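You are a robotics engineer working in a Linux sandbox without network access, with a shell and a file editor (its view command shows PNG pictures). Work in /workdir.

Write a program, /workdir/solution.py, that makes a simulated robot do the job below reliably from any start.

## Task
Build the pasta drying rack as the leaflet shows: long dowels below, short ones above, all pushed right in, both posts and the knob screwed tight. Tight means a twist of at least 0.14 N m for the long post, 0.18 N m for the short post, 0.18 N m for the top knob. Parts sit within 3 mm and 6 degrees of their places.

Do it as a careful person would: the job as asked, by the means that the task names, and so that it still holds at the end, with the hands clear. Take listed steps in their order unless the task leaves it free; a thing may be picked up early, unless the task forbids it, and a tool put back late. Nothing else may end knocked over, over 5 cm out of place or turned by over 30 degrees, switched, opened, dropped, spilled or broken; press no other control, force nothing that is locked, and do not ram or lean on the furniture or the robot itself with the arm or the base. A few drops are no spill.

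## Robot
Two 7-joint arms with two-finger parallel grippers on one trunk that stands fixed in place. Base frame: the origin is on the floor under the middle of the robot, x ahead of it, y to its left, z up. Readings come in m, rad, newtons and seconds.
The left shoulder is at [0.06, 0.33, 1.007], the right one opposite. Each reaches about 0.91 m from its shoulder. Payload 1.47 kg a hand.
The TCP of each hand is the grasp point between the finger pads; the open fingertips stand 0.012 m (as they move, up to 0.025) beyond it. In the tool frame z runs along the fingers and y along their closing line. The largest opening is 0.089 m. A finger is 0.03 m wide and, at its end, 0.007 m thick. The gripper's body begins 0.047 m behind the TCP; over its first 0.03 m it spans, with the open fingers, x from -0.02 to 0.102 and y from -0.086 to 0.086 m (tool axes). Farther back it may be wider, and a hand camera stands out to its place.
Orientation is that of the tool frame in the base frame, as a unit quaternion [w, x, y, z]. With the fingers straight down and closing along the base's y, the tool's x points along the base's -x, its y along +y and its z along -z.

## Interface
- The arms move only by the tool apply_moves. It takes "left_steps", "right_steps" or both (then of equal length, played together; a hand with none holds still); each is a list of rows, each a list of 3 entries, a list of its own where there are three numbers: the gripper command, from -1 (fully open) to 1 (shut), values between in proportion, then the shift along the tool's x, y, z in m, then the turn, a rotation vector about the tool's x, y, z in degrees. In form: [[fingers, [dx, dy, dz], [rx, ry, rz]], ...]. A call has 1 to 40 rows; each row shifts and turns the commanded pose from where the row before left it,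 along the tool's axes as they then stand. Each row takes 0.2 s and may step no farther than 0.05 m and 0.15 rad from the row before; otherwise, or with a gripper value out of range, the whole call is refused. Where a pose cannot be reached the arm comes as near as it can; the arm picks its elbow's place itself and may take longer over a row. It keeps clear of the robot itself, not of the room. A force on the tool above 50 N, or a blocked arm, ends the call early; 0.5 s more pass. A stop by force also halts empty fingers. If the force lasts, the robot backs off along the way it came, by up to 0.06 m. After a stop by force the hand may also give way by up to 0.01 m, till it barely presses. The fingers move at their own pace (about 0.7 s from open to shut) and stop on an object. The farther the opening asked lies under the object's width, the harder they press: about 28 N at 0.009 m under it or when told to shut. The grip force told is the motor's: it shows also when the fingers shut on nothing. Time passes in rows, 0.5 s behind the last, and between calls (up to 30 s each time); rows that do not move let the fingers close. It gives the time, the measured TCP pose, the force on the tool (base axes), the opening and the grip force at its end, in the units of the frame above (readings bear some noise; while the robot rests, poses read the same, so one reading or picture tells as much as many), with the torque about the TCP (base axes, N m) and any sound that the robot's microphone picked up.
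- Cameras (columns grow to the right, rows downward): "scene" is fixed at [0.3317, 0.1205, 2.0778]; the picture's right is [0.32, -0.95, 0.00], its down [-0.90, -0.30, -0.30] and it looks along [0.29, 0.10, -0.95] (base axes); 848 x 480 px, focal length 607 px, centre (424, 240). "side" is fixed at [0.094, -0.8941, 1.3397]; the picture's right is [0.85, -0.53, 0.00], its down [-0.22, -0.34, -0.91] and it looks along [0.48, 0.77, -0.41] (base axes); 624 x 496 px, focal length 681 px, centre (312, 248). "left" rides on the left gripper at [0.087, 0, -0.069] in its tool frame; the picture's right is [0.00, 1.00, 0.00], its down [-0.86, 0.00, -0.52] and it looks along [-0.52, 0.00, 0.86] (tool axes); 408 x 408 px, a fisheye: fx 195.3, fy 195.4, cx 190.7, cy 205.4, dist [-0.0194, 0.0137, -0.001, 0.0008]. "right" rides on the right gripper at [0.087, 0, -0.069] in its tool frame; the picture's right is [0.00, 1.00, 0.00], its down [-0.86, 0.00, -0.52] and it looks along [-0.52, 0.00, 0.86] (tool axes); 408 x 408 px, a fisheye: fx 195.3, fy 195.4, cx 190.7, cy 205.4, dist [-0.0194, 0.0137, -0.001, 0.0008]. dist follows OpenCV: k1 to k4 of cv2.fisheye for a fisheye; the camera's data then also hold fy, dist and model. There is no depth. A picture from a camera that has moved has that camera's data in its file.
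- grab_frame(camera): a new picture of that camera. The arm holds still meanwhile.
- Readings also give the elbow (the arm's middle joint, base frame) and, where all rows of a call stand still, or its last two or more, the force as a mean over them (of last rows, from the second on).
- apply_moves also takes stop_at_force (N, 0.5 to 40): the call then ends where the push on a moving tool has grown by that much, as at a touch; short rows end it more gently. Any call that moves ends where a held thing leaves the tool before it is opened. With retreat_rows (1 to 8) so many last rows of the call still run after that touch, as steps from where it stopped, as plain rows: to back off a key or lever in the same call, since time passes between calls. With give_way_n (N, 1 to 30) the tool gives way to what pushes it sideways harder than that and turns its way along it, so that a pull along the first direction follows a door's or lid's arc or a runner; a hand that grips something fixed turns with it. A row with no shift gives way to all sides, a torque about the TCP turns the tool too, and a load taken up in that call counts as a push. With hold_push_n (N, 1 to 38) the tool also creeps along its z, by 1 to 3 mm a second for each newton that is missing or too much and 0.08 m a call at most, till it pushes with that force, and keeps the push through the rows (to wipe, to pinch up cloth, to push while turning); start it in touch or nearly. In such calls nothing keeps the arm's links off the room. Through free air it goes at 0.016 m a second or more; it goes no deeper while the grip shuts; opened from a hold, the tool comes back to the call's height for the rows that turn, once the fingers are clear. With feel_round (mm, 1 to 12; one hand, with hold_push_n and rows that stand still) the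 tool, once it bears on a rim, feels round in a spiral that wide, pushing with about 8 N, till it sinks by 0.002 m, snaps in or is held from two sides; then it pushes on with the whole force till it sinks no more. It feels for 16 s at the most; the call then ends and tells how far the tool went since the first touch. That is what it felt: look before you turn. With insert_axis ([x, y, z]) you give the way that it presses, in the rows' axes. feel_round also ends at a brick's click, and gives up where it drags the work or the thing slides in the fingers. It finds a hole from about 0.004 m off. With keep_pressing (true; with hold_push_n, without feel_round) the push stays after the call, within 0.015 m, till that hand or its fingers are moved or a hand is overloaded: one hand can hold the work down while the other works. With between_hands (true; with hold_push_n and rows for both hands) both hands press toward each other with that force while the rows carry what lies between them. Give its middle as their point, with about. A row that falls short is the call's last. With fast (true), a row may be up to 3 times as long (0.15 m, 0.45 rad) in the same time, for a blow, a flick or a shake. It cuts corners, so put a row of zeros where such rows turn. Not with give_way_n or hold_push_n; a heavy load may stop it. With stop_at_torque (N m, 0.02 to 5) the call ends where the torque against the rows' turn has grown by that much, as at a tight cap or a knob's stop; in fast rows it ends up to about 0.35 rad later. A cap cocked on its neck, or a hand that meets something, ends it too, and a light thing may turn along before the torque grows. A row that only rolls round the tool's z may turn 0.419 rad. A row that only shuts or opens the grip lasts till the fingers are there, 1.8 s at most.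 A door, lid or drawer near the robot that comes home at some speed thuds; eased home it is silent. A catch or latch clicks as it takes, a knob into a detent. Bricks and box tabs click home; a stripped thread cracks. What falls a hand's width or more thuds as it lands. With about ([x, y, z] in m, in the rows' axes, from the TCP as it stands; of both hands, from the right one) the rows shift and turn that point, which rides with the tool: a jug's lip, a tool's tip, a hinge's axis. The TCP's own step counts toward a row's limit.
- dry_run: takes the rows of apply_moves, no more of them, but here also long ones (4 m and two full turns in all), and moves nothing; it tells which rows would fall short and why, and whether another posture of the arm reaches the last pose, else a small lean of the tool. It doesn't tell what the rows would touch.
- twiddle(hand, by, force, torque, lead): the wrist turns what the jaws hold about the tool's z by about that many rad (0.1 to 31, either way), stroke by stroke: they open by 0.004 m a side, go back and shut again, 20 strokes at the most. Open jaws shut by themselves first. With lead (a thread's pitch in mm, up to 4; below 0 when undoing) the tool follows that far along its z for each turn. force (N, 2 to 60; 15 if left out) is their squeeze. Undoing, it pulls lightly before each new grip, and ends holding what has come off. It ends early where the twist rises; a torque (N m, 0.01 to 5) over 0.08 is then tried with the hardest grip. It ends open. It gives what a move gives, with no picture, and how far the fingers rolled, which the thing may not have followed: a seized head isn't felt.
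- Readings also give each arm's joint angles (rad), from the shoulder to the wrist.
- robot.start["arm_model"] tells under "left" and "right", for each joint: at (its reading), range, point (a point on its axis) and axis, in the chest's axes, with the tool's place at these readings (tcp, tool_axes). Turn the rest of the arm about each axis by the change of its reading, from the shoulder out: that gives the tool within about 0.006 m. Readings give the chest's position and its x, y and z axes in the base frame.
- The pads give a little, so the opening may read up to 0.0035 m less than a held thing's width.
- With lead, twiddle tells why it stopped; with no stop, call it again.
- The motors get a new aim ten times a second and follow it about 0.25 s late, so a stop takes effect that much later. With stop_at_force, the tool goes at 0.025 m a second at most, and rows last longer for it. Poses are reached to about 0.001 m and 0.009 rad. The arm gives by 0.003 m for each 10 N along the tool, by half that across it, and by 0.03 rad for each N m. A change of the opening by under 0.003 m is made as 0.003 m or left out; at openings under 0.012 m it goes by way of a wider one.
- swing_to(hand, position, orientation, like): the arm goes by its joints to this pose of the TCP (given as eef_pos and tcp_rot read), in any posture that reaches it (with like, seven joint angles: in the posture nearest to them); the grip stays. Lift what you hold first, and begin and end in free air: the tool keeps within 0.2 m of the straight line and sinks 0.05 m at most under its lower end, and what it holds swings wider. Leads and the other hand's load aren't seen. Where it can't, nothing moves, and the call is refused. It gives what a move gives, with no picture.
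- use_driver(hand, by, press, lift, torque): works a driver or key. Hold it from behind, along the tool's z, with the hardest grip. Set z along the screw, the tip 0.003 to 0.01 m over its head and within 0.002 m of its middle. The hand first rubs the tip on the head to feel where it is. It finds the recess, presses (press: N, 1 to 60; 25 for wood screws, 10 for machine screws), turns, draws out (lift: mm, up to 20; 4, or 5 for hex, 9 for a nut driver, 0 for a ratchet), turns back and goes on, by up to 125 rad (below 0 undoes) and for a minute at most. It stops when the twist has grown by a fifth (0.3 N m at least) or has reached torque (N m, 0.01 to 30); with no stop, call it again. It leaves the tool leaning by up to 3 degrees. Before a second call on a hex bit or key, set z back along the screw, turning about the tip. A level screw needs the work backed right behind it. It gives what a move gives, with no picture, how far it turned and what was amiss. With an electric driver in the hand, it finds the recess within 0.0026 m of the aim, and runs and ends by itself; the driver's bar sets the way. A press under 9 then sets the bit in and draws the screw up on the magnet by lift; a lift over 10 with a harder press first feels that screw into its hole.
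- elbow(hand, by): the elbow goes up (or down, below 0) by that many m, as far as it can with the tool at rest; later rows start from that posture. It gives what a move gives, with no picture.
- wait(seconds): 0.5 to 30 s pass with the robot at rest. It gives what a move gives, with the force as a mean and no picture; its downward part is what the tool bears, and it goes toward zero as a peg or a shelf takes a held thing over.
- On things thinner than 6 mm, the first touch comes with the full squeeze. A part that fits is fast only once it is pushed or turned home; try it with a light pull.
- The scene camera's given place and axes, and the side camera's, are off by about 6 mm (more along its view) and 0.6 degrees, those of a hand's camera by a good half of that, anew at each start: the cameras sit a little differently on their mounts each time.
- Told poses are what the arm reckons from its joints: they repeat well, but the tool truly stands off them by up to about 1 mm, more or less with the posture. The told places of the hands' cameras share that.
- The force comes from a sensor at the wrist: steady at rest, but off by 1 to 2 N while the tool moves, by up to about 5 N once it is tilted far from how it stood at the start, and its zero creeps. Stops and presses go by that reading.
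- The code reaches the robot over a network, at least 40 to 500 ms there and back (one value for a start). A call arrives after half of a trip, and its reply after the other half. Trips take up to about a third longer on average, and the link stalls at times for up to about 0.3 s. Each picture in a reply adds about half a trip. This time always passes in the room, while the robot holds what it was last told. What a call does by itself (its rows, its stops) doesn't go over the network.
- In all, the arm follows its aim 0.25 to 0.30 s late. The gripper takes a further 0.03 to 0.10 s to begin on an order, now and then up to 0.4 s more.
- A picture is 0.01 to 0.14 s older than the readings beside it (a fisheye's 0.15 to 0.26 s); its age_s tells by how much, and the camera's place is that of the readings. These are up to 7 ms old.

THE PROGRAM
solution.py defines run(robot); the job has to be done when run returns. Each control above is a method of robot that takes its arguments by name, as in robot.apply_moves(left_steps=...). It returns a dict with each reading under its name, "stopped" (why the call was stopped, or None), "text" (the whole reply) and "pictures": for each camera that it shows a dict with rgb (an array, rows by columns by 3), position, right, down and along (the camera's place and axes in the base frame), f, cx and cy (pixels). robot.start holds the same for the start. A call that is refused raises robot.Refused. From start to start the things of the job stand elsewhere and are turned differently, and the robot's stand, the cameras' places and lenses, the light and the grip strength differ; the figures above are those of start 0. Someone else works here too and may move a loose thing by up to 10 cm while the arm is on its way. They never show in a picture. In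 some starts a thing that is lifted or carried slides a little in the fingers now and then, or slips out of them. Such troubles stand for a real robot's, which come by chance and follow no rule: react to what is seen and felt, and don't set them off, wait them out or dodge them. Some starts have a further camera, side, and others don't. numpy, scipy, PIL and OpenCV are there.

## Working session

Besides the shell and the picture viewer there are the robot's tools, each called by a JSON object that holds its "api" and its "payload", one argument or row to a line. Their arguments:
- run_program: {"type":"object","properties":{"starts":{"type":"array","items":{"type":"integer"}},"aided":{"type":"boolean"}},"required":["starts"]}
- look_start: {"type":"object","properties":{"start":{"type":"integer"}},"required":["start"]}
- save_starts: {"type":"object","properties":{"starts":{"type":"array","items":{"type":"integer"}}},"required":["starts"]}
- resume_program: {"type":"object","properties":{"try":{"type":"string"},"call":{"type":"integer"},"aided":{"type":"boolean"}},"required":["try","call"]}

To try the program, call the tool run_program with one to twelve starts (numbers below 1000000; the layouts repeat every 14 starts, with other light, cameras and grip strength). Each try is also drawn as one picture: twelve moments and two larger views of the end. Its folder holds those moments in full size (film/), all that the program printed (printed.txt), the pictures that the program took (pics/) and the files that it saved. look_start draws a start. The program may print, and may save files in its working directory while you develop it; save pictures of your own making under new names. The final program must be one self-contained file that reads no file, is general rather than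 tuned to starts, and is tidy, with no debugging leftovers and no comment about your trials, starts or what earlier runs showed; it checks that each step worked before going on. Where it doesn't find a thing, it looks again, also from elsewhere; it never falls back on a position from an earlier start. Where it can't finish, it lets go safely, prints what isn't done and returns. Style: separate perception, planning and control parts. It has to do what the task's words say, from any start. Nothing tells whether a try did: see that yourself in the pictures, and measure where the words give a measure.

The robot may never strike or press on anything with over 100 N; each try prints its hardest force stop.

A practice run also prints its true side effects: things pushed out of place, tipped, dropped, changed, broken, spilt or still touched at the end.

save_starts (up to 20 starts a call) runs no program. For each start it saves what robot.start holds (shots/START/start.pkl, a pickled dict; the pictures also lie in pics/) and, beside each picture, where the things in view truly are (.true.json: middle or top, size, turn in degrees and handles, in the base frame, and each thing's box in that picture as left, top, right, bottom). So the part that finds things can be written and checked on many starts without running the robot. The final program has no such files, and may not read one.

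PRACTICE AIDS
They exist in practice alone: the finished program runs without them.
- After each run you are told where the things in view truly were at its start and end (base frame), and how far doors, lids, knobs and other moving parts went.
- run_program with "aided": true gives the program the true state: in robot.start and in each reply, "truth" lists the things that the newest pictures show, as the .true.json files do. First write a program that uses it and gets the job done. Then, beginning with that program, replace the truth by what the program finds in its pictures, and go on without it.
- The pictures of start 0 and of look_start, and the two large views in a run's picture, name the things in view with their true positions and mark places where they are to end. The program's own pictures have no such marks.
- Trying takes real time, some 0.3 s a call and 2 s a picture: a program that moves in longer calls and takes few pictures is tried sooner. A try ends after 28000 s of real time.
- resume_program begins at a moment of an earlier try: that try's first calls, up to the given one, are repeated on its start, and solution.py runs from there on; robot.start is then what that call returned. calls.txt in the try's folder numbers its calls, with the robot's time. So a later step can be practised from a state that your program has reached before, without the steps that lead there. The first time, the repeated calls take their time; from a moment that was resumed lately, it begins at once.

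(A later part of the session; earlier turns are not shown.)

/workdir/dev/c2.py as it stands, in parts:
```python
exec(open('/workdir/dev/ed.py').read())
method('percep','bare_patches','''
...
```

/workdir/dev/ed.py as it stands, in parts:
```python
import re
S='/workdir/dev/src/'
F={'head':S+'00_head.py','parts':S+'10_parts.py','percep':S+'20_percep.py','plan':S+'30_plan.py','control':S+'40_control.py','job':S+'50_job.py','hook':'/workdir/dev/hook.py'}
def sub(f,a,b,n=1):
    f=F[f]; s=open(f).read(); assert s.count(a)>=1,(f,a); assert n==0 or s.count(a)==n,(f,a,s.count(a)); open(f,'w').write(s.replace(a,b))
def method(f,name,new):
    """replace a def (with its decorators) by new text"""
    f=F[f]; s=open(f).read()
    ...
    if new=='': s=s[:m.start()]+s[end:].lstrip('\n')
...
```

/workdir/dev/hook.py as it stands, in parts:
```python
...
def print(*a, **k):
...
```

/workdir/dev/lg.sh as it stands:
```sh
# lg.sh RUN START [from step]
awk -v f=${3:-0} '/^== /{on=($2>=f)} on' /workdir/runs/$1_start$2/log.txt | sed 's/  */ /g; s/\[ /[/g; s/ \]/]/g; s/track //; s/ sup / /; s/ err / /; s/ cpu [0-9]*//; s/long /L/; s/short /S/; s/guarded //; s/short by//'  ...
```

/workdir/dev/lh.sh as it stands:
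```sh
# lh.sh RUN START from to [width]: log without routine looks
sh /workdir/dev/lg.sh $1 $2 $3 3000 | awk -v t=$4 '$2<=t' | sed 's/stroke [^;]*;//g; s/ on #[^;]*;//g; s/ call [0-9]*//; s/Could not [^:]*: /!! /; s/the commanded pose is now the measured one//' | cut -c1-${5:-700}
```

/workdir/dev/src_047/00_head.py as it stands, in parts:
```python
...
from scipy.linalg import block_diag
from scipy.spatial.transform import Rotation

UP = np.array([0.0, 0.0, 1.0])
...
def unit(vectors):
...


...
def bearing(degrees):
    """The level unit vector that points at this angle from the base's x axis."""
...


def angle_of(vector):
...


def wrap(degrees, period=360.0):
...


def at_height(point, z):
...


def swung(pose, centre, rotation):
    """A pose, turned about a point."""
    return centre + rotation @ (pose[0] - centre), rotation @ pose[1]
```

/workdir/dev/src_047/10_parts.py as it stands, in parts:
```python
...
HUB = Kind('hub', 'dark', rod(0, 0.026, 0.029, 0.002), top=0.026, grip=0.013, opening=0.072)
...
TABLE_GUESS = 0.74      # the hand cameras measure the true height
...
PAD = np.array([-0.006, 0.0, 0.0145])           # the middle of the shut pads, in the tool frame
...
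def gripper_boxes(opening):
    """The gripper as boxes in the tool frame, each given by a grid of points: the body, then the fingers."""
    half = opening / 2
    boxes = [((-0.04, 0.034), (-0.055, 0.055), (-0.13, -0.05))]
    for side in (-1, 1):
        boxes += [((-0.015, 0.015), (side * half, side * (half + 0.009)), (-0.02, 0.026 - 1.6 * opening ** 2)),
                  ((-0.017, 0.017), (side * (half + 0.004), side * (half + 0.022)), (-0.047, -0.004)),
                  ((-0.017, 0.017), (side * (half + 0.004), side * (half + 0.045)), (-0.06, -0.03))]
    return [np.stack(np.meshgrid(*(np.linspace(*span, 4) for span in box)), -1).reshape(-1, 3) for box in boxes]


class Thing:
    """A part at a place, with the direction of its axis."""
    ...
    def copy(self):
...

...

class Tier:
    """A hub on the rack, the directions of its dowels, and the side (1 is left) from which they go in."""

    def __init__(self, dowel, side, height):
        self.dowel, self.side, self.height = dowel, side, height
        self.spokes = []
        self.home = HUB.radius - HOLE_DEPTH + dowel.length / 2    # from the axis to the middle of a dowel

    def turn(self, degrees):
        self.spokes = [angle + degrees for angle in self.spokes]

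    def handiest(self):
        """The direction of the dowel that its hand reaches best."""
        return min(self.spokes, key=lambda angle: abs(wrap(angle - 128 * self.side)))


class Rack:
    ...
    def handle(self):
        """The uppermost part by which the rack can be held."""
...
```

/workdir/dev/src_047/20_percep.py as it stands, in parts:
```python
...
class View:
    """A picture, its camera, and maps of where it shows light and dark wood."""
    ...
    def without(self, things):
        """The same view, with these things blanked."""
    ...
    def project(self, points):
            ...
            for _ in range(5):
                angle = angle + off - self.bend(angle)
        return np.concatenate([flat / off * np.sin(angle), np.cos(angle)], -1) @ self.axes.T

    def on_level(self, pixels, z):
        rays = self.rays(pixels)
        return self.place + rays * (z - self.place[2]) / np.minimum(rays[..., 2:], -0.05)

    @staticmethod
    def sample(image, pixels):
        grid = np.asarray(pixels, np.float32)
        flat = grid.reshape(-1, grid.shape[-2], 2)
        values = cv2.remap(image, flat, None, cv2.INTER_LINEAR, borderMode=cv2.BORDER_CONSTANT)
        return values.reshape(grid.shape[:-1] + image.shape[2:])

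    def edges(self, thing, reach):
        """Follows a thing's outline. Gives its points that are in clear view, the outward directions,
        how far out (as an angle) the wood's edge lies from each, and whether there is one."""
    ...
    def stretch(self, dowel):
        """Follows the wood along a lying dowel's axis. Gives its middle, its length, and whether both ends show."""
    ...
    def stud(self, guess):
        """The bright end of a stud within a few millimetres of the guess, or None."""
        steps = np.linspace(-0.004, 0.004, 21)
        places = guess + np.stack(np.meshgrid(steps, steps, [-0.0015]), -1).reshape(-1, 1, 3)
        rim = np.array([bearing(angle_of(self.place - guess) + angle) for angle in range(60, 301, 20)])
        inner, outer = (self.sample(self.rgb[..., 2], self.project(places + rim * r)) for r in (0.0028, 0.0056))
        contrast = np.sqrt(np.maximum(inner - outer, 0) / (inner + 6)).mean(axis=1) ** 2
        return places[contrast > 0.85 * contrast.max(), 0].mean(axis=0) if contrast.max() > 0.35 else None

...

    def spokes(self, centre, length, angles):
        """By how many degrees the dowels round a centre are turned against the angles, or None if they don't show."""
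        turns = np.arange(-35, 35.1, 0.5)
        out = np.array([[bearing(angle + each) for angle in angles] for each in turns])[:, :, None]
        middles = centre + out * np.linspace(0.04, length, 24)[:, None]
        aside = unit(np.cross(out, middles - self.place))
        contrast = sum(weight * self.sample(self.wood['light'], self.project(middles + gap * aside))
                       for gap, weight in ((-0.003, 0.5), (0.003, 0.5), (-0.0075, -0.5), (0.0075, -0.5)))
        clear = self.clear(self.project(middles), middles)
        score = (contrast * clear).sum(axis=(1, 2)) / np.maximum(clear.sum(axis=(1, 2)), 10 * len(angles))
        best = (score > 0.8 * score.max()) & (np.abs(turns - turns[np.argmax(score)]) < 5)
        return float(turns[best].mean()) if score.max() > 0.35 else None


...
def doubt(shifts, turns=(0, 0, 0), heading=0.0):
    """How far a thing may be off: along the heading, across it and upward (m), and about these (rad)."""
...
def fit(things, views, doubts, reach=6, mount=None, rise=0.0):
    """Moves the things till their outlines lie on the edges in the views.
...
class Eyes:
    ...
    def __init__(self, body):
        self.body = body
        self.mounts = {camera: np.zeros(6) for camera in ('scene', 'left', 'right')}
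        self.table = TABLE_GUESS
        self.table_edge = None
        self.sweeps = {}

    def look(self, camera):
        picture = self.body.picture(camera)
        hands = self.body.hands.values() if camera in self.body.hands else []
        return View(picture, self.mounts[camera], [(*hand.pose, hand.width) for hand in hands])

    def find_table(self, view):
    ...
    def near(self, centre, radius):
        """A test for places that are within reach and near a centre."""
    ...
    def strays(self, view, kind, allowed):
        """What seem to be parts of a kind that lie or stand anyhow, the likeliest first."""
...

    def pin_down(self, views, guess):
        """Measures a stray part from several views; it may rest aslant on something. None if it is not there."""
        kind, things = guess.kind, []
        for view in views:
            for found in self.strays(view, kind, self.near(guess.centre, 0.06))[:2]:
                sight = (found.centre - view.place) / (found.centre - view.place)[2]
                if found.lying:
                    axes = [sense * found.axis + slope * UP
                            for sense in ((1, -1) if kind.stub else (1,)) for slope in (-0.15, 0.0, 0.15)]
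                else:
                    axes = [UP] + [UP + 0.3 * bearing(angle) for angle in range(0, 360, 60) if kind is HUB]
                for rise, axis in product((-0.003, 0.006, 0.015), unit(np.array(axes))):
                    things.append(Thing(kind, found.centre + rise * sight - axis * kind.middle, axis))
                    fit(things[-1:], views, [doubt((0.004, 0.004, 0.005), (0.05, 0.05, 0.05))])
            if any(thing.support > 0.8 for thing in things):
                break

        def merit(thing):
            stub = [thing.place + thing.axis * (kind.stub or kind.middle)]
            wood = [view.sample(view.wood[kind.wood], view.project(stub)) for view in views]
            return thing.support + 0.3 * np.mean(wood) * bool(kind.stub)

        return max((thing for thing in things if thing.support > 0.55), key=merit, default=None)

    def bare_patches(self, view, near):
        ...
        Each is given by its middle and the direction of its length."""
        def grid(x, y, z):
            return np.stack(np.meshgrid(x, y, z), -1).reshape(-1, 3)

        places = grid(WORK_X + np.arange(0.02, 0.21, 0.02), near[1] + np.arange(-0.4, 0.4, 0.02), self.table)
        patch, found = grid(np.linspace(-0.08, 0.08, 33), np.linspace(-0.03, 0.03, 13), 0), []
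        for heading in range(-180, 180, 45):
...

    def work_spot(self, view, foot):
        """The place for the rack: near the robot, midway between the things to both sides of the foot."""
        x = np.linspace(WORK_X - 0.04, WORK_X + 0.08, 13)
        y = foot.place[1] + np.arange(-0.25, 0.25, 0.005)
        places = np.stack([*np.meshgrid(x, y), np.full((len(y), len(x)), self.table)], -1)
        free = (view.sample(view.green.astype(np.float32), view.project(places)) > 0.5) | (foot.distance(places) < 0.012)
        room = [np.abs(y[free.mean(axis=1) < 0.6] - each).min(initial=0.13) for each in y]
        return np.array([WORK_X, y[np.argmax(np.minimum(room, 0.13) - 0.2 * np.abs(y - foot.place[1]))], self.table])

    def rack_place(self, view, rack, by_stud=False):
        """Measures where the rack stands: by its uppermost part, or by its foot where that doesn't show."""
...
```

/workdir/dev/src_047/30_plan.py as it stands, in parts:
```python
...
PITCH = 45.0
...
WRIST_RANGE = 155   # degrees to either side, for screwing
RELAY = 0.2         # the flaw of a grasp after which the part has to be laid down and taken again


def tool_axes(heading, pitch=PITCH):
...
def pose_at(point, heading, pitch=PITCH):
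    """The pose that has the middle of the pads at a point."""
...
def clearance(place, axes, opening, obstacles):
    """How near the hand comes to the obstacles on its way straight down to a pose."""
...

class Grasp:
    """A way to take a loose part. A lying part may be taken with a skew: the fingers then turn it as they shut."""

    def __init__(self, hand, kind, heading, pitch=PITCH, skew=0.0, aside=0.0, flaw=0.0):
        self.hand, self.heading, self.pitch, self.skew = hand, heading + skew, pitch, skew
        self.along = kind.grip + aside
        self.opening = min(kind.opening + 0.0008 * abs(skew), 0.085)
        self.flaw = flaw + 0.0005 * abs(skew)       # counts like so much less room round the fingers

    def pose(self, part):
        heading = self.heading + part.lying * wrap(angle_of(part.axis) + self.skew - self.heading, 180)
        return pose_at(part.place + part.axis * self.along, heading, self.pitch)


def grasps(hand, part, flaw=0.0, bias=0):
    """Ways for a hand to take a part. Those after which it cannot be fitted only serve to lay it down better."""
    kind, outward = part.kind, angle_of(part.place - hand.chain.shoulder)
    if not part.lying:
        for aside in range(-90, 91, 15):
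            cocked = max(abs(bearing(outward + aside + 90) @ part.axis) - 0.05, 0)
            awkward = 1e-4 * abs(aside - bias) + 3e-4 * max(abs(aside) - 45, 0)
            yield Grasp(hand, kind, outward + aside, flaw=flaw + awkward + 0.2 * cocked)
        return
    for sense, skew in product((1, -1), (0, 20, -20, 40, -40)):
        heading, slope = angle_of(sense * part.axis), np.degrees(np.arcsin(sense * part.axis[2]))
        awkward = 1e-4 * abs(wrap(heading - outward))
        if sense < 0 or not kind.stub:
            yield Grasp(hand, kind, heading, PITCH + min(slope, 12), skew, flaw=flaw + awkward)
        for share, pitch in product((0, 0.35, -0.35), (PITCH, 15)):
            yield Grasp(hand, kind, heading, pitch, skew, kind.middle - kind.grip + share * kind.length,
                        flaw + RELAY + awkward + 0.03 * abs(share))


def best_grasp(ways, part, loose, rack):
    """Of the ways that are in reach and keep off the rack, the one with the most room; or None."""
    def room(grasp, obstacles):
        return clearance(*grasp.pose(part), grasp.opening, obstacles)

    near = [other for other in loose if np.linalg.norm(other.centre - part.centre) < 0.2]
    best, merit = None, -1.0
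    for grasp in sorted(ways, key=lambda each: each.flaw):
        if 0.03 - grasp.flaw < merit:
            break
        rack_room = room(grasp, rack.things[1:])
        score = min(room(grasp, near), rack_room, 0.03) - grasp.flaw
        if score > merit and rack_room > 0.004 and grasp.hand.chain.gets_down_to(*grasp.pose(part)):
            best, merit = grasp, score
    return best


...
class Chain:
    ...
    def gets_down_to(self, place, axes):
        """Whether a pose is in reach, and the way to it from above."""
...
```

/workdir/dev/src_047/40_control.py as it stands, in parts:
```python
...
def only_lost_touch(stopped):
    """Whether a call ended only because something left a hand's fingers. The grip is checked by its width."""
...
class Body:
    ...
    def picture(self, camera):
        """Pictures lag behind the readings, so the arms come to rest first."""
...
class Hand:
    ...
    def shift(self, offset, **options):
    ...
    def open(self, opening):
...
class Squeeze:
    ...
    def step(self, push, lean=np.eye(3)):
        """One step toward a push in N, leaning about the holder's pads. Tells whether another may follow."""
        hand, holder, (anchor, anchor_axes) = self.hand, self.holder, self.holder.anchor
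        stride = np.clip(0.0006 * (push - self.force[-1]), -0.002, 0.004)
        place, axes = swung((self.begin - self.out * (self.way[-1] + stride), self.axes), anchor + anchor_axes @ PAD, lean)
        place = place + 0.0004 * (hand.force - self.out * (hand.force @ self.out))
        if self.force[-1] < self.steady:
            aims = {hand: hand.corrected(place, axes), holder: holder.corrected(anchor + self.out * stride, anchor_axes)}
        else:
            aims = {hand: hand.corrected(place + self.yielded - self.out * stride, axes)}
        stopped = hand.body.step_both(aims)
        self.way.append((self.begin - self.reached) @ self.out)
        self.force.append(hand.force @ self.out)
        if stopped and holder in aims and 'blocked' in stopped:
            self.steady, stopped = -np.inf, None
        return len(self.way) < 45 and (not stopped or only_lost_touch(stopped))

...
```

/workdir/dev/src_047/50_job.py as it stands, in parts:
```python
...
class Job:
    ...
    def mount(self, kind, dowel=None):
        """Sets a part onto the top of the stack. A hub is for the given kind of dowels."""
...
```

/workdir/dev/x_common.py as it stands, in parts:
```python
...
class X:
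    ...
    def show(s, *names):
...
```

```bash
cd /workdir; sh dev/lh.sh 051 1001 5 10 2600
```

```text
== 5 turn a hole of that hub to the side t 288 | rack #28 [603 7] [-0.4 -3.2]; hole 119.6 -1.4; rack #29 [603 7] [-1.3 -0.5]; rack #30 [603 7] [-0.7 -2.8]; hole 95.4 -0.6;
== 6 push Ldowel 1 in t 317 | #31 Ldowel [0.3 -1.2 -1.1] dyaw 0.1 slope 0.0; #32 Ldowel [0.6 -0.7 -1.1] dyaw 0.3 slope 0.0; rack #33 [603 7] [-0.6 -2.8]; rack #34 [603 7] [2.1 -1.8]; load moved [-0.4 0.3 -0.8] #34 Ldowel 0.76 [-1. -0.6 -0.9] dyaw -0.1 slope -0.1; hole 95.5 -0.5; rack #35 [603 7] [-0.6 -3.1]; hole 95.2 -0.8; rack #36 [603 7] [-0.3 -0.4]; rack #37 [603 7] [-0.2 -3.4]; l stop Sby [-0.6 12.3 0.9] F [-0.8 1.5 -0.2]; l stop Sby [-0.6 5.8 -0.1] F [-0.6 1.8 -0.5]; press F [-3 25 -1] yield [1 1 0] 0.1/6 0.5/11 1.2/14 6.2/13 11.7/14 11.9/21 12.2/25; eased [0.5 -0.6 0.1] [0.9 3.4 -1.5] w 57.5; rack #38 [604 7] [-0. -3.1]; spokes 12.2 0.4; rack #39 [604 7] [-0.1 -2.9]; spokes 0.0 0.4; OUT 1.5 true -0.1 tilt 90 yaw -1;
== 7 turn the hub on t 397 |
== 8 push Ldowel 2 in t 408 | #40 Ldowel [0.1 -1.4 -1.2] dyaw 0.1 slope 0.0; #41 Ldowel [0.4 -1. -1.2] dyaw 0.4 slope 0.0; rack #42 [604 7] [0. -3.2]; rack #43 [604 7] [2.9 -1.4]; load moved [-0.3 -0.7 -1.3] #43 Ldowel 0.72 [-0.7 -1.5 -1.5] dyaw 0.1 slope 0.0; hole 96.0 -0.0; rack #44 [604 7] [-0.1 -3.]; hole 95.7 -0.3; rack #45 [604 7] [-0.2 0.3]; rack #46 [604 8] [0.6 -4.3]; l stop Sby [-0.6 11.4 0.9] F [-0.6 1.6 0.6]; l stop Sby [-0.6 5. -0.9] F [-0.8 0.9 -0.6]; press F [-4 27 2] yield [1 1 0] 0.1/6 0.2/10 0.2/14 0.3/19 2.0/21 7.8/19 11.7/22 12.2/28; eased [0.6 -0.8 0.5] [1.2 3.2 -2.1] w 57.5; rack #47 [606 8] [-0.1 -3.4]; spokes 14.0 0.2; rack #48 [606 8] [-0.1 -3.5]; spokes 0.0 0.2; OUT 2.2 true 0.3 tilt 89 yaw -2;!! the dowel does not go home.;
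== 8 push Ldowel 2 in t 487 | rack #49 [606 8] [0.6 -3.2]; spokes 0.0 0.2; OUT 1.7 true 0.3 tilt 89 yaw -2; rack #50 [606 8] [-0.2 -0.6]; rack #51 [606 7] [0.1 -3.]; spokes 0.0 -0.3; OUT 2.3 true 0.2 tilt 90 yaw -1; OUT 2.1 sag -0.4 true 0.2 tilt 90 yaw -1; l stop Sby [-0.3 17. -1.1] F [0.2 1.3 -0.5]; press F [-4 36 -1] yield [5 -5 2] 0.2/5 0.1/11 0.2/15 0.4/18 0.3/24 0.5/28 0.8/35 1.4/34 1.8/36 1.6/36 1.6/37 2.0/35 2.1/36; eased [0.3 -0.9 0.1] [0.6 0.2 2.1] w 58.0; rack #53 [605 5] [-0.8 -3.5]; spokes 0.8 -1.1; OUT 2.5 true 0.4 tilt 90 yaw -2; OUT 2.5 sag 1.5 true 0.4 tilt 90 yaw -2; l stop Sby [-0.6 16.7 -0.6] F [0.3 1.2 -0.7]; press F [-4 33 -4] yield [6 -4 2] -0.4/5 -0.4/9 -0.1/14 -0.1/18 -0.0/22 0.2/26 0.5/34 0.5/34 0.9/35 0.7/36 0.9/37 0.7/34 0.8/36 1.9/38 2.2/37 1.5/34; eased [1.4 -0.9 0.5] [2.5 0.4 2.3] w 57.5; rack #55 [605 3] [-0.3 -4.1]; spokes -2.2 -0.3; OUT 2.7 true 0.1 tilt 90 yaw -3;!! the dowel does not go home.;
== 8 push Ldowel 2 in t 576 | rack #56 [605 3] [-0.4 -4.]; spokes 0.0 -0.3; OUT 2.7 true 0.1 tilt 90 yaw -3; rack #57 [605 3] [-0.5 -0.5]; rack #58 [605 3] [-0.2 -4.]; spokes 0.2 -0.7; OUT 3.1 true 0.3 tilt 89 yaw -2; OUT 2.7 sag -0.3 true 0.3 tilt 89 yaw -2; l stop Sby [-0.1 17. -0.4] F [0.4 1.4 0.]; press F [-5 37 0] yield [6 -4 2] 0.1/6 0.3/10 0.2/15 -0.0/19 0.4/23 0.4/28 0.8/35 1.7/35 1.7/38 1.4/36 1.6/38 2.0/37 2.0/38; eased [0.7 -1.1 0.1] [0.5 0.9 0.] w 58.0; rack #60 [603 0] [-0.2 -4.8]; spokes 0.0 -0.7; OUT 3.6 true 0.3 tilt 90 yaw -3; OUT 3.5 sag 0.6 true 0.3 tilt 90 yaw -3; l stop Sby [-1.2 16. 0.2] F [0. 0.2 -0.1]; ! apply_moves 641.1 ['stopped in row 1 (right hand): the held thing left the tool; ']; ! apply_moves 651.9 ['stopped in row 1 (right hand): the held thing left the tool; the commanded pose is now the measured one']; ! apply_moves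 657.2 ['stopped in row 1 (right hand): the held thing left the tool; the commanded pose is now the measured one']; ! apply_moves 664.3 ['stopped in row 1 (right hand): the held thing left the tool; the commanded pose is now the measured one']; ! apply_moves 671.1 ['stopped in row 1 (right hand): the held thing left the tool; the commanded pose is now the measured one']; press F [2 28 -4] yield [3 0 1] -0.1/4 -0.1/9 -0.0/14 -0.1/18 0.1/22 -0.1/26 0.3/32 0.6/37 0.8/36 1.4/37 1.2/1 1.4/5 1.2/9 1.4/14 1.4/19 1.4/24 1.1/28 1.4/37 1.0/35 1.1/36 1.8/36 1.8/36 1.2/2 1.2/6 1.0/12 1.0/14 1.2/19 1.0/0 0.9/5 1.0/9 1.0/14 1.2/17 1.3/21 1.3/26 1.2/30 1.0/2 1.2/7 1.5/10 1.2/15 1.4/18 1.3/23 1.6/28 0.9/2 1.4/7; eased [11.5 -13. 6.6] [-9.4 11.3 0.4] w 58.0; ! apply_moves 676.0 ["left hand out of reach, approached as far as the arm can: row 1 (row 1: the arm can't take that pose from this posture; Sby 0.0 m and 0.052 rad)"]; ! apply_moves 680.7 ['heard: thud']; rack #62 [597 -67] [53.8 -18.3]; spokes None [];!! the dowel does not show in the hub.; DRAW from [650.8 -85.3 738.8]; rack #63 [597 -67] [54.1 -15.1]; width 13.7 not 58.0;Could not push Ldowel 2 in: the fingers have missed the hub.; DRAW from [651.1 -82.1 738.8]; rack #64 [597 -67] [53.8 -15.4]; width 13.7 not 58.0;Could not push Ldowel 2 in: the fingers have missed the hub.; DRAW from [650.8 -82.4 738.8]; rack #65 [597 -67] [53.7 -15.2]; width 13.7 not 58.0;Could not push Ldowel 2 in: the fingers have missed the hub.;Giving up. Not done: push Ldowel 2 in; turn the hub on;calls 650 t 744.5;spot [595. 10.9 740.8];
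```

```bash
cd /workdir
sh dev/lg.sh 051 1001 0 1500 | head -4
cat > dev/t27.py <<'E'
import glob,re,numpy as np
for d in sorted(glob.glob('/workdir/runs/04[4579]_start*')+glob.glob('/workdir/runs/05*_start*')):
    try: s=open(d+'/log.txt').read()
    except: continue
    out=[]
    for lo,hi in ((6,13),(18,25)):
        t=''.join(b for b in s.split('== ')[1:] if lo<=int(b.split()[0])<=hi)
        e=[float(a)-float(b) for a,b in re.findall(r'OUT (\S+) true (\S+)',t)]
        out.append('n %2d err %4.1f sd %.1f pushes %d'%(len(e),np.median(e),np.std(e),len(re.findall('sag',t))) if e else '-')
    print(d[14:],re.findall(r'    table (\S+)',s),out,s.count('does not go home'))
E
python dev/t27.py
```

```text
== 0 find the parts call 0 t 0 | mount right [1.1 0.4 -0.1] [0.11, 0.01, -0.16] table 0.7409; calib #7 foot 0.98 [0.1 0.2 0.9]; calib #7 hub 0.95 [-0.4 -0.8 0.9]; calib #7 top knob 0.99 [-0.2 0. 0.9]; calib #7 Spost 0.77 [-0.3 -0.6 0.7]; mount left [1.3 0.6 1.7] [-0.44, -0.06, -0.24] table 0.7408; calib #13 foot 0.91 [-0.5 -0.4 0.9]; calib #13 hub 0.80 [-0.3 -1. 0.7]; calib #13 Lpost 0.81 [-1.2 -0.9 1.];
== 1 draw the foot near call 71 t 94 | rack #14 [677 11] [-0.7 0.2]; rack #15 [677 11] [-0.8 0.1]; l stop Sby [0.4 -0. 9.7] F [0.2 -0.4 0.6]; table 0.7388 {'scene': ([8.0, 10.4, -3.5], [0.0, 0.0, 0.0]), 'left': ([1.3, -0.1, 2.0], [-0.5, -0.07, -0.27]), 'right': ([1.0, -0.3, 0.1], [0.04, 0.04, -0.16])}; rack #16 [599 10] [-1. -0.5];
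== 2 set the Lpost on call 91 t 120 | #17 Lpost [-0.1 -0.5 -0.7]; #18 Lpost [0.2 -0.8 -0.7]; rack #19 [599 10] [-0.1 -2.6]; rack #20 [599 10] [0.8 -0.3]; load moved [-0. -1.1 -0.3] #20 Lpost 0.70 [-0.2 -1.8 -0.9]; l stop Sby [0.2 0.3 10.6] F [-0.7 0.2 0.7]; on #21 Lpost 0.85 [0.1 -0.7 0.5];
044_start24 ['0.7401'] ['n  5 err  0.7 sd 0.3 pushes 1', 'n  4 err -0.2 sd 0.9 pushes 0'] 0
044_start33 ['0.7405'] ['n 11 err  0.0 sd 2.4 pushes 5', 'n  4 err  0.2 sd 0.4 pushes 0'] 1
044_start42 ['0.7400'] ['n  5 err -0.5 sd 0.6 pushes 1', 'n  4 err -1.4 sd 0.8 pushes 0'] 0
044_start5 ['0.7403'] ['n  4 err  0.7 sd 0.4 pushes 0', 'n  6 err -0.0 sd 0.3 pushes 2'] 0
044_start56 ['0.7404'] ['n  5 err -0.5 sd 0.5 pushes 1', 'n  5 err -0.7 sd 0.3 pushes 1'] 0
044_start61 ['0.7386'] ['-', '-'] 0
045_start18 ['0.7404'] ['n  6 err -0.3 sd 0.5 pushes 1', 'n  4 err  0.1 sd 0.2 pushes 0'] 0
045_start61 ['0.7386'] ['n  4 err  0.1 sd 0.4 pushes 0', 'n  6 err  1.4 sd 0.7 pushes 2'] 0
045_start7 ['0.7400'] ['n  7 err  0.4 sd 0.5 pushes 1', 'n  6 err  0.1 sd 0.5 pushes 1'] 0
047_start1 ['0.7398'] ['n  3 err -0.2 sd 0.9 pushes 1', '-'] 0
047_start2 ['0.7399'] ['n  3 err  2.0 sd 1.5 pushes 2', '-'] 0
047_start4 ['0.7402'] ['n  4 err -0.1 sd 1.2 pushes 2', '-'] 0
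047_start6 ['0.7415'] ['n  1 err -0.3 sd 0.0 pushes 0', '-'] 0
049_start11 ['0.7399'] ['n  8 err  0.2 sd 0.8 pushes 2', '-'] 0
049_start12 ['0.7400'] ['n  6 err -0.2 sd 2.2 pushes 0', '-'] 0
049_start8 ['0.7404'] ['n  6 err  0.0 sd 1.8 pushes 0', 'n  7 err -0.2 sd 0.6 pushes 2'] 0
049_start9 ['0.7405'] ['n  9 err -0.8 sd 20.0 pushes 1', 'n  7 err -0.3 sd 0.8 pushes 1'] 0
051_start1001 ['0.7388'] ['n  9 err  2.1 sd 0.6 pushes 4', '-'] 2
```

View /workdir/runs/051_start1001/film.png

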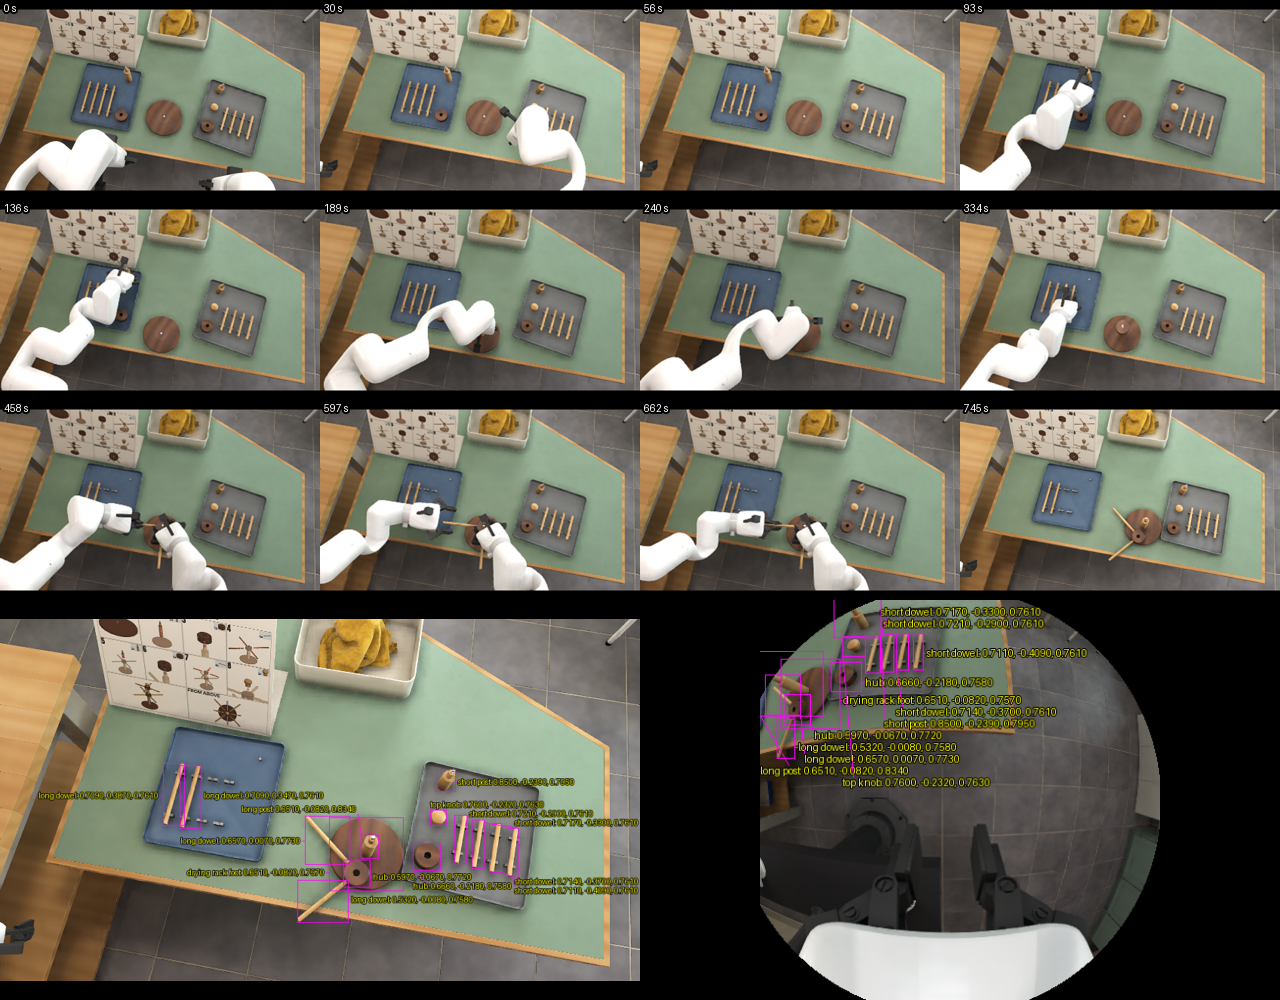

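```bash
cd /workdir; cat dev/t14.py | head -60; cat dev/tl.py; for d in runs/04[4579]_start* runs/051*; do echo $d $(grep -o 'table 0.7[0-9]*' $d/log.txt | tr '\n' ' ') $(grep -m1 guarded $d/log.txt); done; du -sh runs; df -h /workdir | tail -1
```

```text
exec(open('/workdir/dev/tl.py').read())
import types,collections
np.set_printoptions(precision=1)
class H:
    def __init__(s,st,g,held): s.pose=g[:2]; s.held=held
    @property
    def load(s): return s.held.out_of(*s.pose)
def eyes_for(v):
    G=grippers(v.state); hands={n:H(v.state,G[i],v.job['hands'][s]['held']) for i,(n,s) in enumerate((('left',1),('right',-1)))}
    for n,h in hands.items(): h.chain=types.SimpleNamespace(shoulder=np.array([0.06,0.33*(1 if n=='left' else -1),1.0]))
    e=Eyes(types.SimpleNamespace(hands=hands)); vars(e).update(v.job['eyes']); return e
def files(runs,by):
    for r in runs:
        for f in sorted(glob.glob(f'/workdir/runs/{r}_start*/v*.pkl')):
            d=pickle.load(open(f,'rb'))
            if d['by'][0] in by: yield f
OLD=None
if len(sys.argv)>2:
    import re,textwrap
    OLD=textwrap.dedent(re.search(r'    def rack_place.*?\n\n',open('/workdir/runs/033_start7/solution.py').read(),re.S).group(0))
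if __name__=='__main__':
    res=collections.defaultdict(list)
    for f in files(sys.argv[1].split(','),('watch_rack','check_load','start_dowel')):
        try: v=loadv(f)
        except Exception as ex: continue
        r=v.job['job']['rack']
        if 'place' not in vars(r):
            vars(r).pop('top'); r.place=r.foot.place.copy(); r.stack=[(FOOT,0.0)]+[(k,z-r.place[2] if z>0.5 else z) for k,z in r.stack if k is not FOOT]
        if OLD: exec(OLD,globals()); Eyes.rack_place=rack_place
        e=eyes_for(v); top=r.parts[-1]
        T=[t for t in v.truth if t.kind is top.kind and np.linalg.norm(t.place-top.place)<0.03]
        if not T: continue
        for stud in (False,True):
            try: p=(e.rack_place(v,r,stud)-T[0].place)[:2]*1000
            except Trouble: p=np.array([99,99.])
            res[(stud,len(r.stack),'/'.join(v.by))].append((np.linalg.norm(p),f[14:]))
    for k in sorted(res):
        a=np.array([x[0] for x in res[k]]); print(k,len(a),'med %.1f max %.1f'%(np.median(a),a.max()),[x[1] for x in res[k] if x[0]>2][:4])
import pickle,json,glob,time,sys,io
sys.path.insert(0,'/workdir/dev')
from mont import mont
for f in ('00_head','10_parts','20_percep','30_plan'): exec(compile(open(f'/workdir/dev/src/{f}.py').read(),f,'exec'))
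np.set_printoptions(precision=2,suppress=True,linewidth=200)
KIND={'drying rack foot':FOOT,'hub':HUB,'long post':LONG_POST,'short post':SHORT_POST,'top knob':KNOB,'long dowel':LONG_DOWEL,'short dowel':SHORT_DOWEL}
class U(pickle.Unpickler):
    def persistent_load(s, n): return {**{k.name: k for k in KIT}, 'Thing': Thing, 'Tier': Tier, 'Rack': Rack}[n]
def true_things(T):
    out=[]
    for t in T or []:
        k=KIND.get(t['name'])
        if k is None: continue
        c=np.array(t['centre'])
        if k.lies: out.append(Thing(k,c,bearing(t['yaw']+90)))
        else: out.append(Thing(k,at_height(c,t['foot_top_z'][0])))
    return out
def grippers(st):
    out=[]
    for h in ('left','right'):
        w,x,y,z=st[h+'_tcp_rot']; out.append((np.array(st[h+'_eef_pos']),Rotation.from_quat([x,y,z,w]).as_matrix(),st[h+'_grip_width']))
    return out
def loadv(f,mount=None):
    d=pickle.load(open(f,'rb')); p=d['pic']; fish=p.get('model')=='fisheye'
    if p['rgb'].ndim<3: p['rgb']=cv2.imdecode(p['rgb'],cv2.IMREAD_COLOR)
    job=U(io.BytesIO(d['job'])).load() if 'job' in d else None
    if mount is None: mount=job['eyes']['mounts'][d['camera']].copy() if job else np.zeros(6)
    v=View(p,mount,grippers(d['state']) if fish else ()); v.raw=p['rgb']; v.state=d['state']; v.truth=true_things(d['truth']); v.T=d['truth']; v.job=job; v.camera=d.get('camera'); v.by=d.get('by'); return v
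def V(run,start,n,mount=None): return loadv(f'/workdir/runs/{int(run):03d}_start{start}/v{n:03d}.pkl',mount)
def draw(v,things,s=2,crop=None,mask=True):
    im=v.raw.astype(np.float32).copy()
    if mask: im[v.free<1]=im[v.free<1]*0.6+[0,0,70]
    im=cv2.resize(im.astype(np.uint8),None,fx=s,fy=s,interpolation=cv2.INTER_CUBIC)
    for t in things:
        p,a,o,f=v.edges(t,2)
        if len(p)==0: continue
        for u,ok in zip((v.project(p)+0.5)*s-0.5,f): cv2.circle(im,(int(round(u[0])),int(round(u[1]))),1,(0,255,0) if ok else (255,0,0),-1)
    if crop: im=im[int(crop[1]*s):int(crop[3]*s),int(crop[0]*s):int(crop[2]*s)]
    return im
def classes(v): return (np.dstack([v.wood['dark']+v.wood['light'],v.wood['light']+0.3*v.green,0.4*(v.free<1)])*255).clip(0,255).astype(np.uint8)
runs/044_start24 table 0.7401 table 0.7420 table 0.7401 guarded r stop short by [ 0.1 0.1 10.7] F [0. 0. 0.6]
runs/044_start33 table 0.7426 table 0.7393 table 0.7405 guarded l stop short by [ 0.4 -0.1 11.2] F [-0.2 -0.2 0.5]
runs/044_start42 table 0.7386 table 0.7395 table 0.7400 guarded l stop short by [ 0.1 -0.1 12.7] F [-0.1 -0.1 0.1]
runs/044_start5 table 0.7403 table 0.7395 table 0.7403 guarded l stop short by [-0.3 0.5 12.1] F [-0.4 0.5 0.7]
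runs/044_start56 table 0.7398 table 0.7390 table 0.7404 guarded l stop short by [ 0.4 0.2 12.7] F [0. 0.3 0.3]
runs/044_start61 table 0.7402 table 0.7376 table 0.7386 guarded l stop short by [ 0.3 0.1 11.4] F [0. 0.4 0.6]
runs/045_start18 table 0.7410 table 0.7387 table 0.7404 guarded l stop short by [ 0.1 0.6 12.3] F [0. 0.2 0.4]
runs/045_start61 table 0.7403 table 0.7375 table 0.7386 guarded l stop short by [ 0.3 -0.2 11.4] F [0.2 0.4 0.5]
runs/045_start7 table 0.7386 table 0.7391 table 0.7400 guarded l stop short by [-0.1 -0.3 12.9] F [-0.1 0. 0. ]
runs/047_start1 table 0.7417 table 0.7382 table 0.7398 guarded l stop short by [-0.5 0.5 11.5] F [0.3 0.2 0.1]
runs/047_start2 table 0.7404 table 0.7398 table 0.7399 guarded l stop short by [-0.6 -0.1 11.5] F [-0.2 -0.4 0.1]
runs/047_start4 table 0.7404 table 0.7389 table 0.7402 guarded l stop short by [-0. 1. 12.3] F [ 0. -0.4 0.3]
runs/047_start6 table 0.7401 table 0.7390 table 0.7415 guarded l stop short by [ 0.2 -0. 13.6] F [ 0.1 -0.2 0.3]
runs/049_start11 table 0.7408 table 0.7399 table 0.7399 guarded l stop short by [ 0.2 -0.3 11.2] F [-0.1 0.2 0.8]
runs/049_start12 table 0.7399 table 0.7391 table 0.7400 guarded l stop short by [-0.2 -0.2 12.2] F [-0.1 0.3 1.1]
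runs/049_start8 table 0.7401 table 0.7384 table 0.7404 guarded l stop short by [ 0.2 -0.5 12.8] F [ 0.2 -0.1 0.5]
runs/049_start9 table 0.7404 table 0.7400 table 0.7405 guarded l stop short by [ 0.2 0. 12. ] F [-1.7 0.8 2.3]
runs/051_start1001 table 0.7409 table 0.7408 table 0.7388 guarded l stop short by [ 0.4 -0. 9.7] F [ 0.2 -0.4 0.6]
2.8G	runs
/dev/vda        252G  4.6G   77G   6% /
```

```bash
cd /workdir; cat > dev/t28.py <<'E'
import glob,re,numpy as np
for d in sorted(glob.glob('/workdir/runs/04[4579]_start*')):
    s=open(d+'/log.txt').read(); row=[]
    for b in s.split('== ')[1:]:
        if 'dowel' not in b.split('\n')[0]: continue
        o=re.findall(r'OUT (\S+)( sag \S+)? true (\S+)',b)
        if any(abs(float(a)-float(c))>1.5 for a,_,c in o) or len(o)>1 or 'left the tool' in b:
            row.append('%s:'%b.split()[0]+' '.join('%s%s(%s)'%(a,'s' if g else '',c) for a,g,c in o)+''.join(' L'+h[0] for h in re.findall(r'\((\w+) hand\): the held thing left',b)))
    print(d[14:],' | '.join(row))
E
python dev/t28.py
```

```text
044_start24 10:0.8(0.1) 0.5s(-0.9) 0.9(0.2) | 22:-1.2(0.5)
044_start33 6:11.5(9.8) 11.3s(9.8) 11.3(9.8) 10.8s(9.8) 8.3(8.3) | 6:6.9(8.2) 13.7(7.5) 13.8s(7.5) 5.4(3.5) 5.4s(3.5) 0.5(0.5) | 8:9.5(9.5) 9.7s(9.5) -3.4(0.2) | 12:-1.7(0.1)
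044_start42 12:9.1(8.7) 8.9s(8.9) -0.4(0.1) | 18:-1.9(0.4)
044_start5 18:0.7(0.2) 0.3s(0.2) 0.0(0.4) | 20:11.0(11.0) 10.9s(11.0) -0.0(0.1)
044_start56 12:10.4(11.3) 10.5s(11.3) 0.4(0.3) | 24:2.1(2.8) 2.0s(2.8) -0.6(0.4)
044_start61 
045_start18 12:3.7(3.2) 3.7s(3.2) -0.1(0.2) -0.1(0.8)
045_start61 22:1.1(-0.5) | 24:6.5(4.2) 6.1s(4.2) 1.7(0.2) 1.6s(0.2) 0.5(-0.9)
045_start7 8:-0.1(0.3) 0.9(0.5) | 12:10.2(9.0) 10.4s(9.0) 1.1(1.0) 0.7(-0.2) | 22:5.8(5.0) 5.7s(5.0) 0.7(0.1) 0.2(0.1)
047_start1 6:10.0(10.2) 10.2s(10.3) -1.0(0.3) 0.9(0.1)
047_start2 6:2.2(0.2) 2.0s(0.2) 5.1(0.7) 4.7s(0.6) 1.1(0.4)
047_start4 6:8.9(9.4) 9.2s(10.4) 2.6(0.4) 2.5s(0.4) -1.3(-0.3) -0.2(-0.5)
047_start6 
049_start11 8:0.5(-0.2) 0.3s(-0.2) 1.6(-0.0) 1.3s(-0.0) -0.5(-0.2)
049_start12 
049_start8 18:12.5(13.1) 12.6s(13.1) 0.1(0.1) -0.6(-0.3) | 20:0.7(-0.7) 0.5s(-0.7) 0.3(0.5) -0.6(-0.2)
049_start9 8:10.3(-0.2) 10.1s(-0.4) | 8:-0.3(0.3) -0.3(0.1) | 10:-0.5(0.3) -0.8(0.3) | 12:-39.6(-0.6) -40.7(-0.0) | 20:-0.1(0.2) -0.5(0.2) | 22:1.0(0.0) 0.9s(0.0) 1.1(0.2) -0.3(0.4)
```

```bash
cd /workdir; cat > /tmp/e1.py <<'E'
exec(open('/workdir/dev/ed.py').read())
sub('head','from scipy.spatial.transform import Rotation','from scipy.spatial import cKDTree\nfrom scipy.spatial.transform import Rotation')
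sub('head','''def swung(''','''def grid(x, y, z):
    return np.stack(np.meshgrid(x, y, z), -1).reshape(-1, 3)


def swung(''')
sub('parts','''    return [np.stack(np.meshgrid(*(np.linspace(*span, 4) for span in box)), -1).reshape(-1, 3) for box in boxes]''',
'''    return [grid(*(np.linspace(*span, 4) for span in box)) for box in boxes]''')
sub('parts','''class Tier:''','''class Clutter:
    """Points at which something is in the way."""

    def __init__(self, points):
        self.tree = cKDTree(points)

    def distance(self, points):
        return np.maximum(self.tree.query(points, distance_upper_bound=0.04)[0] - 0.002, 0)


class Tier:''')
# ---- perception
sub('percep','''        places = guess + np.stack(np.meshgrid(steps, steps, [-0.0015]), -1).reshape(-1, 1, 3)''','''        places = guess + grid(steps, steps, -0.0015)[:, None]''')
sub('percep','''        def grid(x, y, z):
            return np.stack(np.meshgrid(x, y, z), -1).reshape(-1, 3)

''','')
sub('percep','''    def spokes(self, centre, length, angles):
        """By how many degrees the dowels round a centre are turned against the angles, or None if they don't show."""
        turns = np.arange(-35, 35.1, 0.5)''','''    def spokes(self, centre, length, angles, widest=35):
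        """By how many degrees the dowels round a centre are turned against the angles, or None if they don't show."""
        turns = np.arange(-widest, widest + 0.1, 0.5)''')
sub('percep','''        self.table = TABLE_GUESS
''','''        self.lifts = dict.fromkeys(self.mounts, 0.0)    # how much higher than told each camera is over the rack
        self.table = TABLE_GUESS
''')
sub('percep','''        return View(picture, self.mounts[camera], [(*hand.pose, hand.width) for hand in hands])
''','''        picture = dict(picture, position=np.array(picture['position']) + UP * self.lifts[camera])
        return View(picture, self.mounts[camera], [(*hand.pose, hand.width) for hand in hands])
''')
method('percep','pin_down','''
    def pin_down(self, views, guess, alike):
        """Measures a stray part from several views; it may rest aslant on something. None if it is not there."""
        kind, things = guess.kind, []
        blanked = [view.without(alike) for view in views]
        for view in blanked:
            for found in self.strays(view, kind, self.near(guess.centre, 0.06))[:2]:
                sight = (found.centre - view.place) / (found.centre - view.place)[2]
                if found.lying:
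                    axes = [sense * found.axis + slope * UP
                            for sense in ((1, -1) if kind.stub else (1,)) for slope in (-0.15, 0.0, 0.15)]
                else:
                    axes = [UP] + [UP + 0.3 * bearing(angle) for angle in range(0, 360, 60) if kind is HUB]
                for rise, axis in product((-0.003, 0.006, 0.015), unit(np.array(axes))):
                    things.append(Thing(kind, found.centre + rise * sight - axis * kind.middle, axis))
                    slack = 0.003 if axis[2] > 0.999 else 0.05
                    fit(things[-1:], blanked, [doubt((0.004, 0.004, 0.005), (slack, slack, 0.05))])
            if any(thing.support > 0.8 for thing in things):
                break

        def long_enough(thing):
            return not kind.lies or max(view.stretch(thing)[1] for view in views) > kind.length - 0.025

        def merit(thing):
            stub = [thing.place + thing.axis * (kind.stub or kind.middle)]
            wood = [view.sample(view.wood[kind.wood], view.project(stub)) for view in views]
            return thing.support + 0.3 * np.mean(wood) * bool(kind.stub) + 0.06 * (thing.axis[2] > 0.999)

        return max((thing for thing in things if thing.support > 0.55 and long_enough(thing)), key=merit, default=None)

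    def clutter(self, views, centre):
        """The points near a centre and a little over the table at which all views show light wood."""
        steps = np.arange(-0.12, 0.12, 0.004)
        points = at_height(centre, self.table) + grid(steps, steps, (0.012, 0.021, 0.03))
        clear = np.array([view.clear(view.project(points), points) for view in views])
        wood = np.array([view.sample(view.wood['light'], view.project(points)) for view in views])
        return points[(clear.sum(axis=0) > 1) & ((wood > 0.6) | ~clear).all(axis=0)]
''')
sub('percep','''    def work_spot(self, view, foot):''','''    def match_scene(self, view, parts, shift):
        """Corrects the scene camera's mount, so that it shows parts where the hand cameras have measured them.
        They are off by about the given shift."""
        view.mount[:3] += shift @ view.told_axes
        fit([part.copy() for part in parts], [view], [doubt((0.001, 0.001, 0.0005))] * len(parts), 4, view.mount)

    def level(self, camera, view, rack):
        """Corrects a camera's height, so that its slanting view shows the rack where it was seen from above."""
        places = np.array([rack.place, self.rack_place(view, rack)])
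        true, seen = np.linalg.norm((places - view.place)[:, :2], axis=1)
        self.lifts[camera] += np.clip((view.place - rack.handle.centre)[2] * (true / seen - 1), -0.005, 0.005)

    def work_spot(self, view, foot):''')
sub('percep','''    def match_scene(self, view, parts, shift):''','''    @staticmethod
    def match_scene(view, parts, shift):''')
# ---- planning
sub('plan','''RELAY = 0.2         # the flaw of a grasp after which the part has to be laid down and taken again
''','''RELAY = 0.2         # the flaw of a grasp after which the part has to be laid down and taken again
CRAMPED = 0.4       # the flaw of a grasp that leaves the fingers no room
''')
method('plan','Grasp','''
class Grasp:
    """A way to take a loose part. A lying part may be taken with a skew: the fingers then turn it as they shut."""

    def __init__(self, hand, part, heading, pitch=PITCH, skew=0.0, aside=0.0, flaw=0.0):
        self.hand, self.heading, self.pitch, self.skew = hand, heading + skew, pitch, skew
        self.along = part.kind.grip + aside
        snug = min(part.kind.opening, 2 * part.kind.radius + 0.018)
        self.opening = min(snug + 0.0008 * abs(skew), 0.085) if part.lying else part.kind.opening
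        self.flaw = flaw + 0.0005 * abs(skew)       # counts like so much less room round the fingers

    def pose(self, part):
        heading = self.heading + part.lying * wrap(angle_of(part.axis) + self.skew - self.heading, 180)
        return pose_at(part.place + part.axis * self.along, heading, self.pitch)

    def likeness(self, part, pose):
        """From 0 to 1: how nearly the fingers come where they do in another pose."""
        (place, axes), (other_place, other_axes) = self.pose(part), pose
        gap = np.linalg.norm(place + axes @ PAD - other_place - other_axes @ PAD)
        return np.exp(-(gap / 0.02) ** 2 - (wrap(angle_of(axes[:, 1]) - angle_of(other_axes[:, 1]), 180) / 40) ** 2)
''')
sub('plan','yield Grasp(hand, kind, outward + aside,','yield Grasp(hand, part, outward + aside,')
sub('plan','''            yield Grasp(hand, kind, heading, PITCH + min(slope, 12), skew, flaw=flaw + awkward)
''','''            for share in (0, 0.14, -0.14) if kind.lies else (0,):
                yield Grasp(hand, part, heading, PITCH + min(slope, 12), skew, share * kind.length,
                            flaw + awkward + 0.1 * abs(share))
''')
sub('plan','yield Grasp(hand, kind, heading, pitch, skew,','yield Grasp(hand, part, heading, pitch, skew,')
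method('plan','best_grasp','''
def best_grasp(ways, part, obstacles, rack):
    """Of the ways that are in reach and keep off the rack, the one with the most room; or None."""
    best, merit = None, -np.inf
    for grasp in sorted(ways, key=lambda each: each.flaw):
        if 0.03 - grasp.flaw < merit:
            break
        pose = grasp.pose(part)
        room, rack_room = (clearance(*pose, grasp.opening, things) for things in (obstacles, rack.things[1:]))
        grasp.flaw += CRAMPED * (room < 0.001)
        score = min(room, rack_room, 0.03) - grasp.flaw
        if score > merit and rack_room > 0.004 and grasp.hand.chain.gets_down_to(*pose):
            best, merit = grasp, score
    return best
''')
# ---- control
sub('control',"        return len(self.way) < 45 and (not stopped or only_lost_touch(stopped))","        return len(self.way) < 45 and not stopped")
E
python /tmp/e1.py; cat dev/t22.py | head -30; ls dev/t2[2-5].py; head -c 1500 dev/t25.py
```

```text
exec(open('/workdir/dev/t16.py').read())
np.set_printoptions(precision=2)
st=pickle.load(open('/workdir/shots/2/start.pkl','rb'))
C={1:Chain(st,'left'),-1:Chain(st,'right')}
print(C[1].limits.T)
v=V(46,2,32); q=np.array(v.state['left_joint angles']); print(q, v.state['left_elbow'], C[1].forward(q)[2][[3,5]])
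for pitch in (-45,-35,65,75,90):
  for sg,y in ((1,-0.01),(1,0.19),(-1,-0.01),(-1,0.19)):
    row=''
    for h in range(-180,180,15):
        ok=[]
        for z in (0.835,0.95,1.08):
            j=C[sg].posture(*pose_at(np.array([0.6,y,z]),h*sg,pitch))
            if j is None: ok.append('.')
            else:
                P=C[sg].forward(j)[2]; ok.append('x' if min(P[3][2],P[5][2])>0.85 else 'l')
        row+=''.join(ok)+' '
    print('%4d %2d %5.2f'%(pitch,sg,y),row)
print(' '*13,' '.join('%3d'%abs(h) for h in range(-180,180,15)))
dev/t22.py
dev/t23.py
dev/t24.py
dev/t25.py
exec(open('/workdir/dev/t16.py').read())
import re
for d in sorted(glob.glob('/workdir/runs/04[5679]_start*')):
    v=loadv(d+'/v001.pkl'); J=U(io.BytesIO(open(d+'/s01.state','rb').read())).load()
    e=bare_eyes(); vars(e).update(J['eyes']); v.mount=e.mounts['scene']; rack=J['job']['rack']
    def errs():
        out=[]
        for k in (LONG_DOWEL,SHORT_DOWEL):
            f=e.as_laid_out(v,k)[:4]; out.append('%d:%4.1f'%(len(f),max([min(np.linalg.norm((t.place-x.place)[:2]) for t in v.truth if t.kind is k) for x in f],default=0)*1000))
        return ' '.join(out)
    a=errs()
    parts=[p.copy() for p in J['job']['loose'] if not p.kind.lies]
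    fit(parts,[v],[doubt((0.001,0.001,0.0005))]*len(parts),4,v.mount)
    print(d[14:],a,'->',errs(),[round(p.support,1) for p in parts].__repr__().replace('np.float64',''))
```

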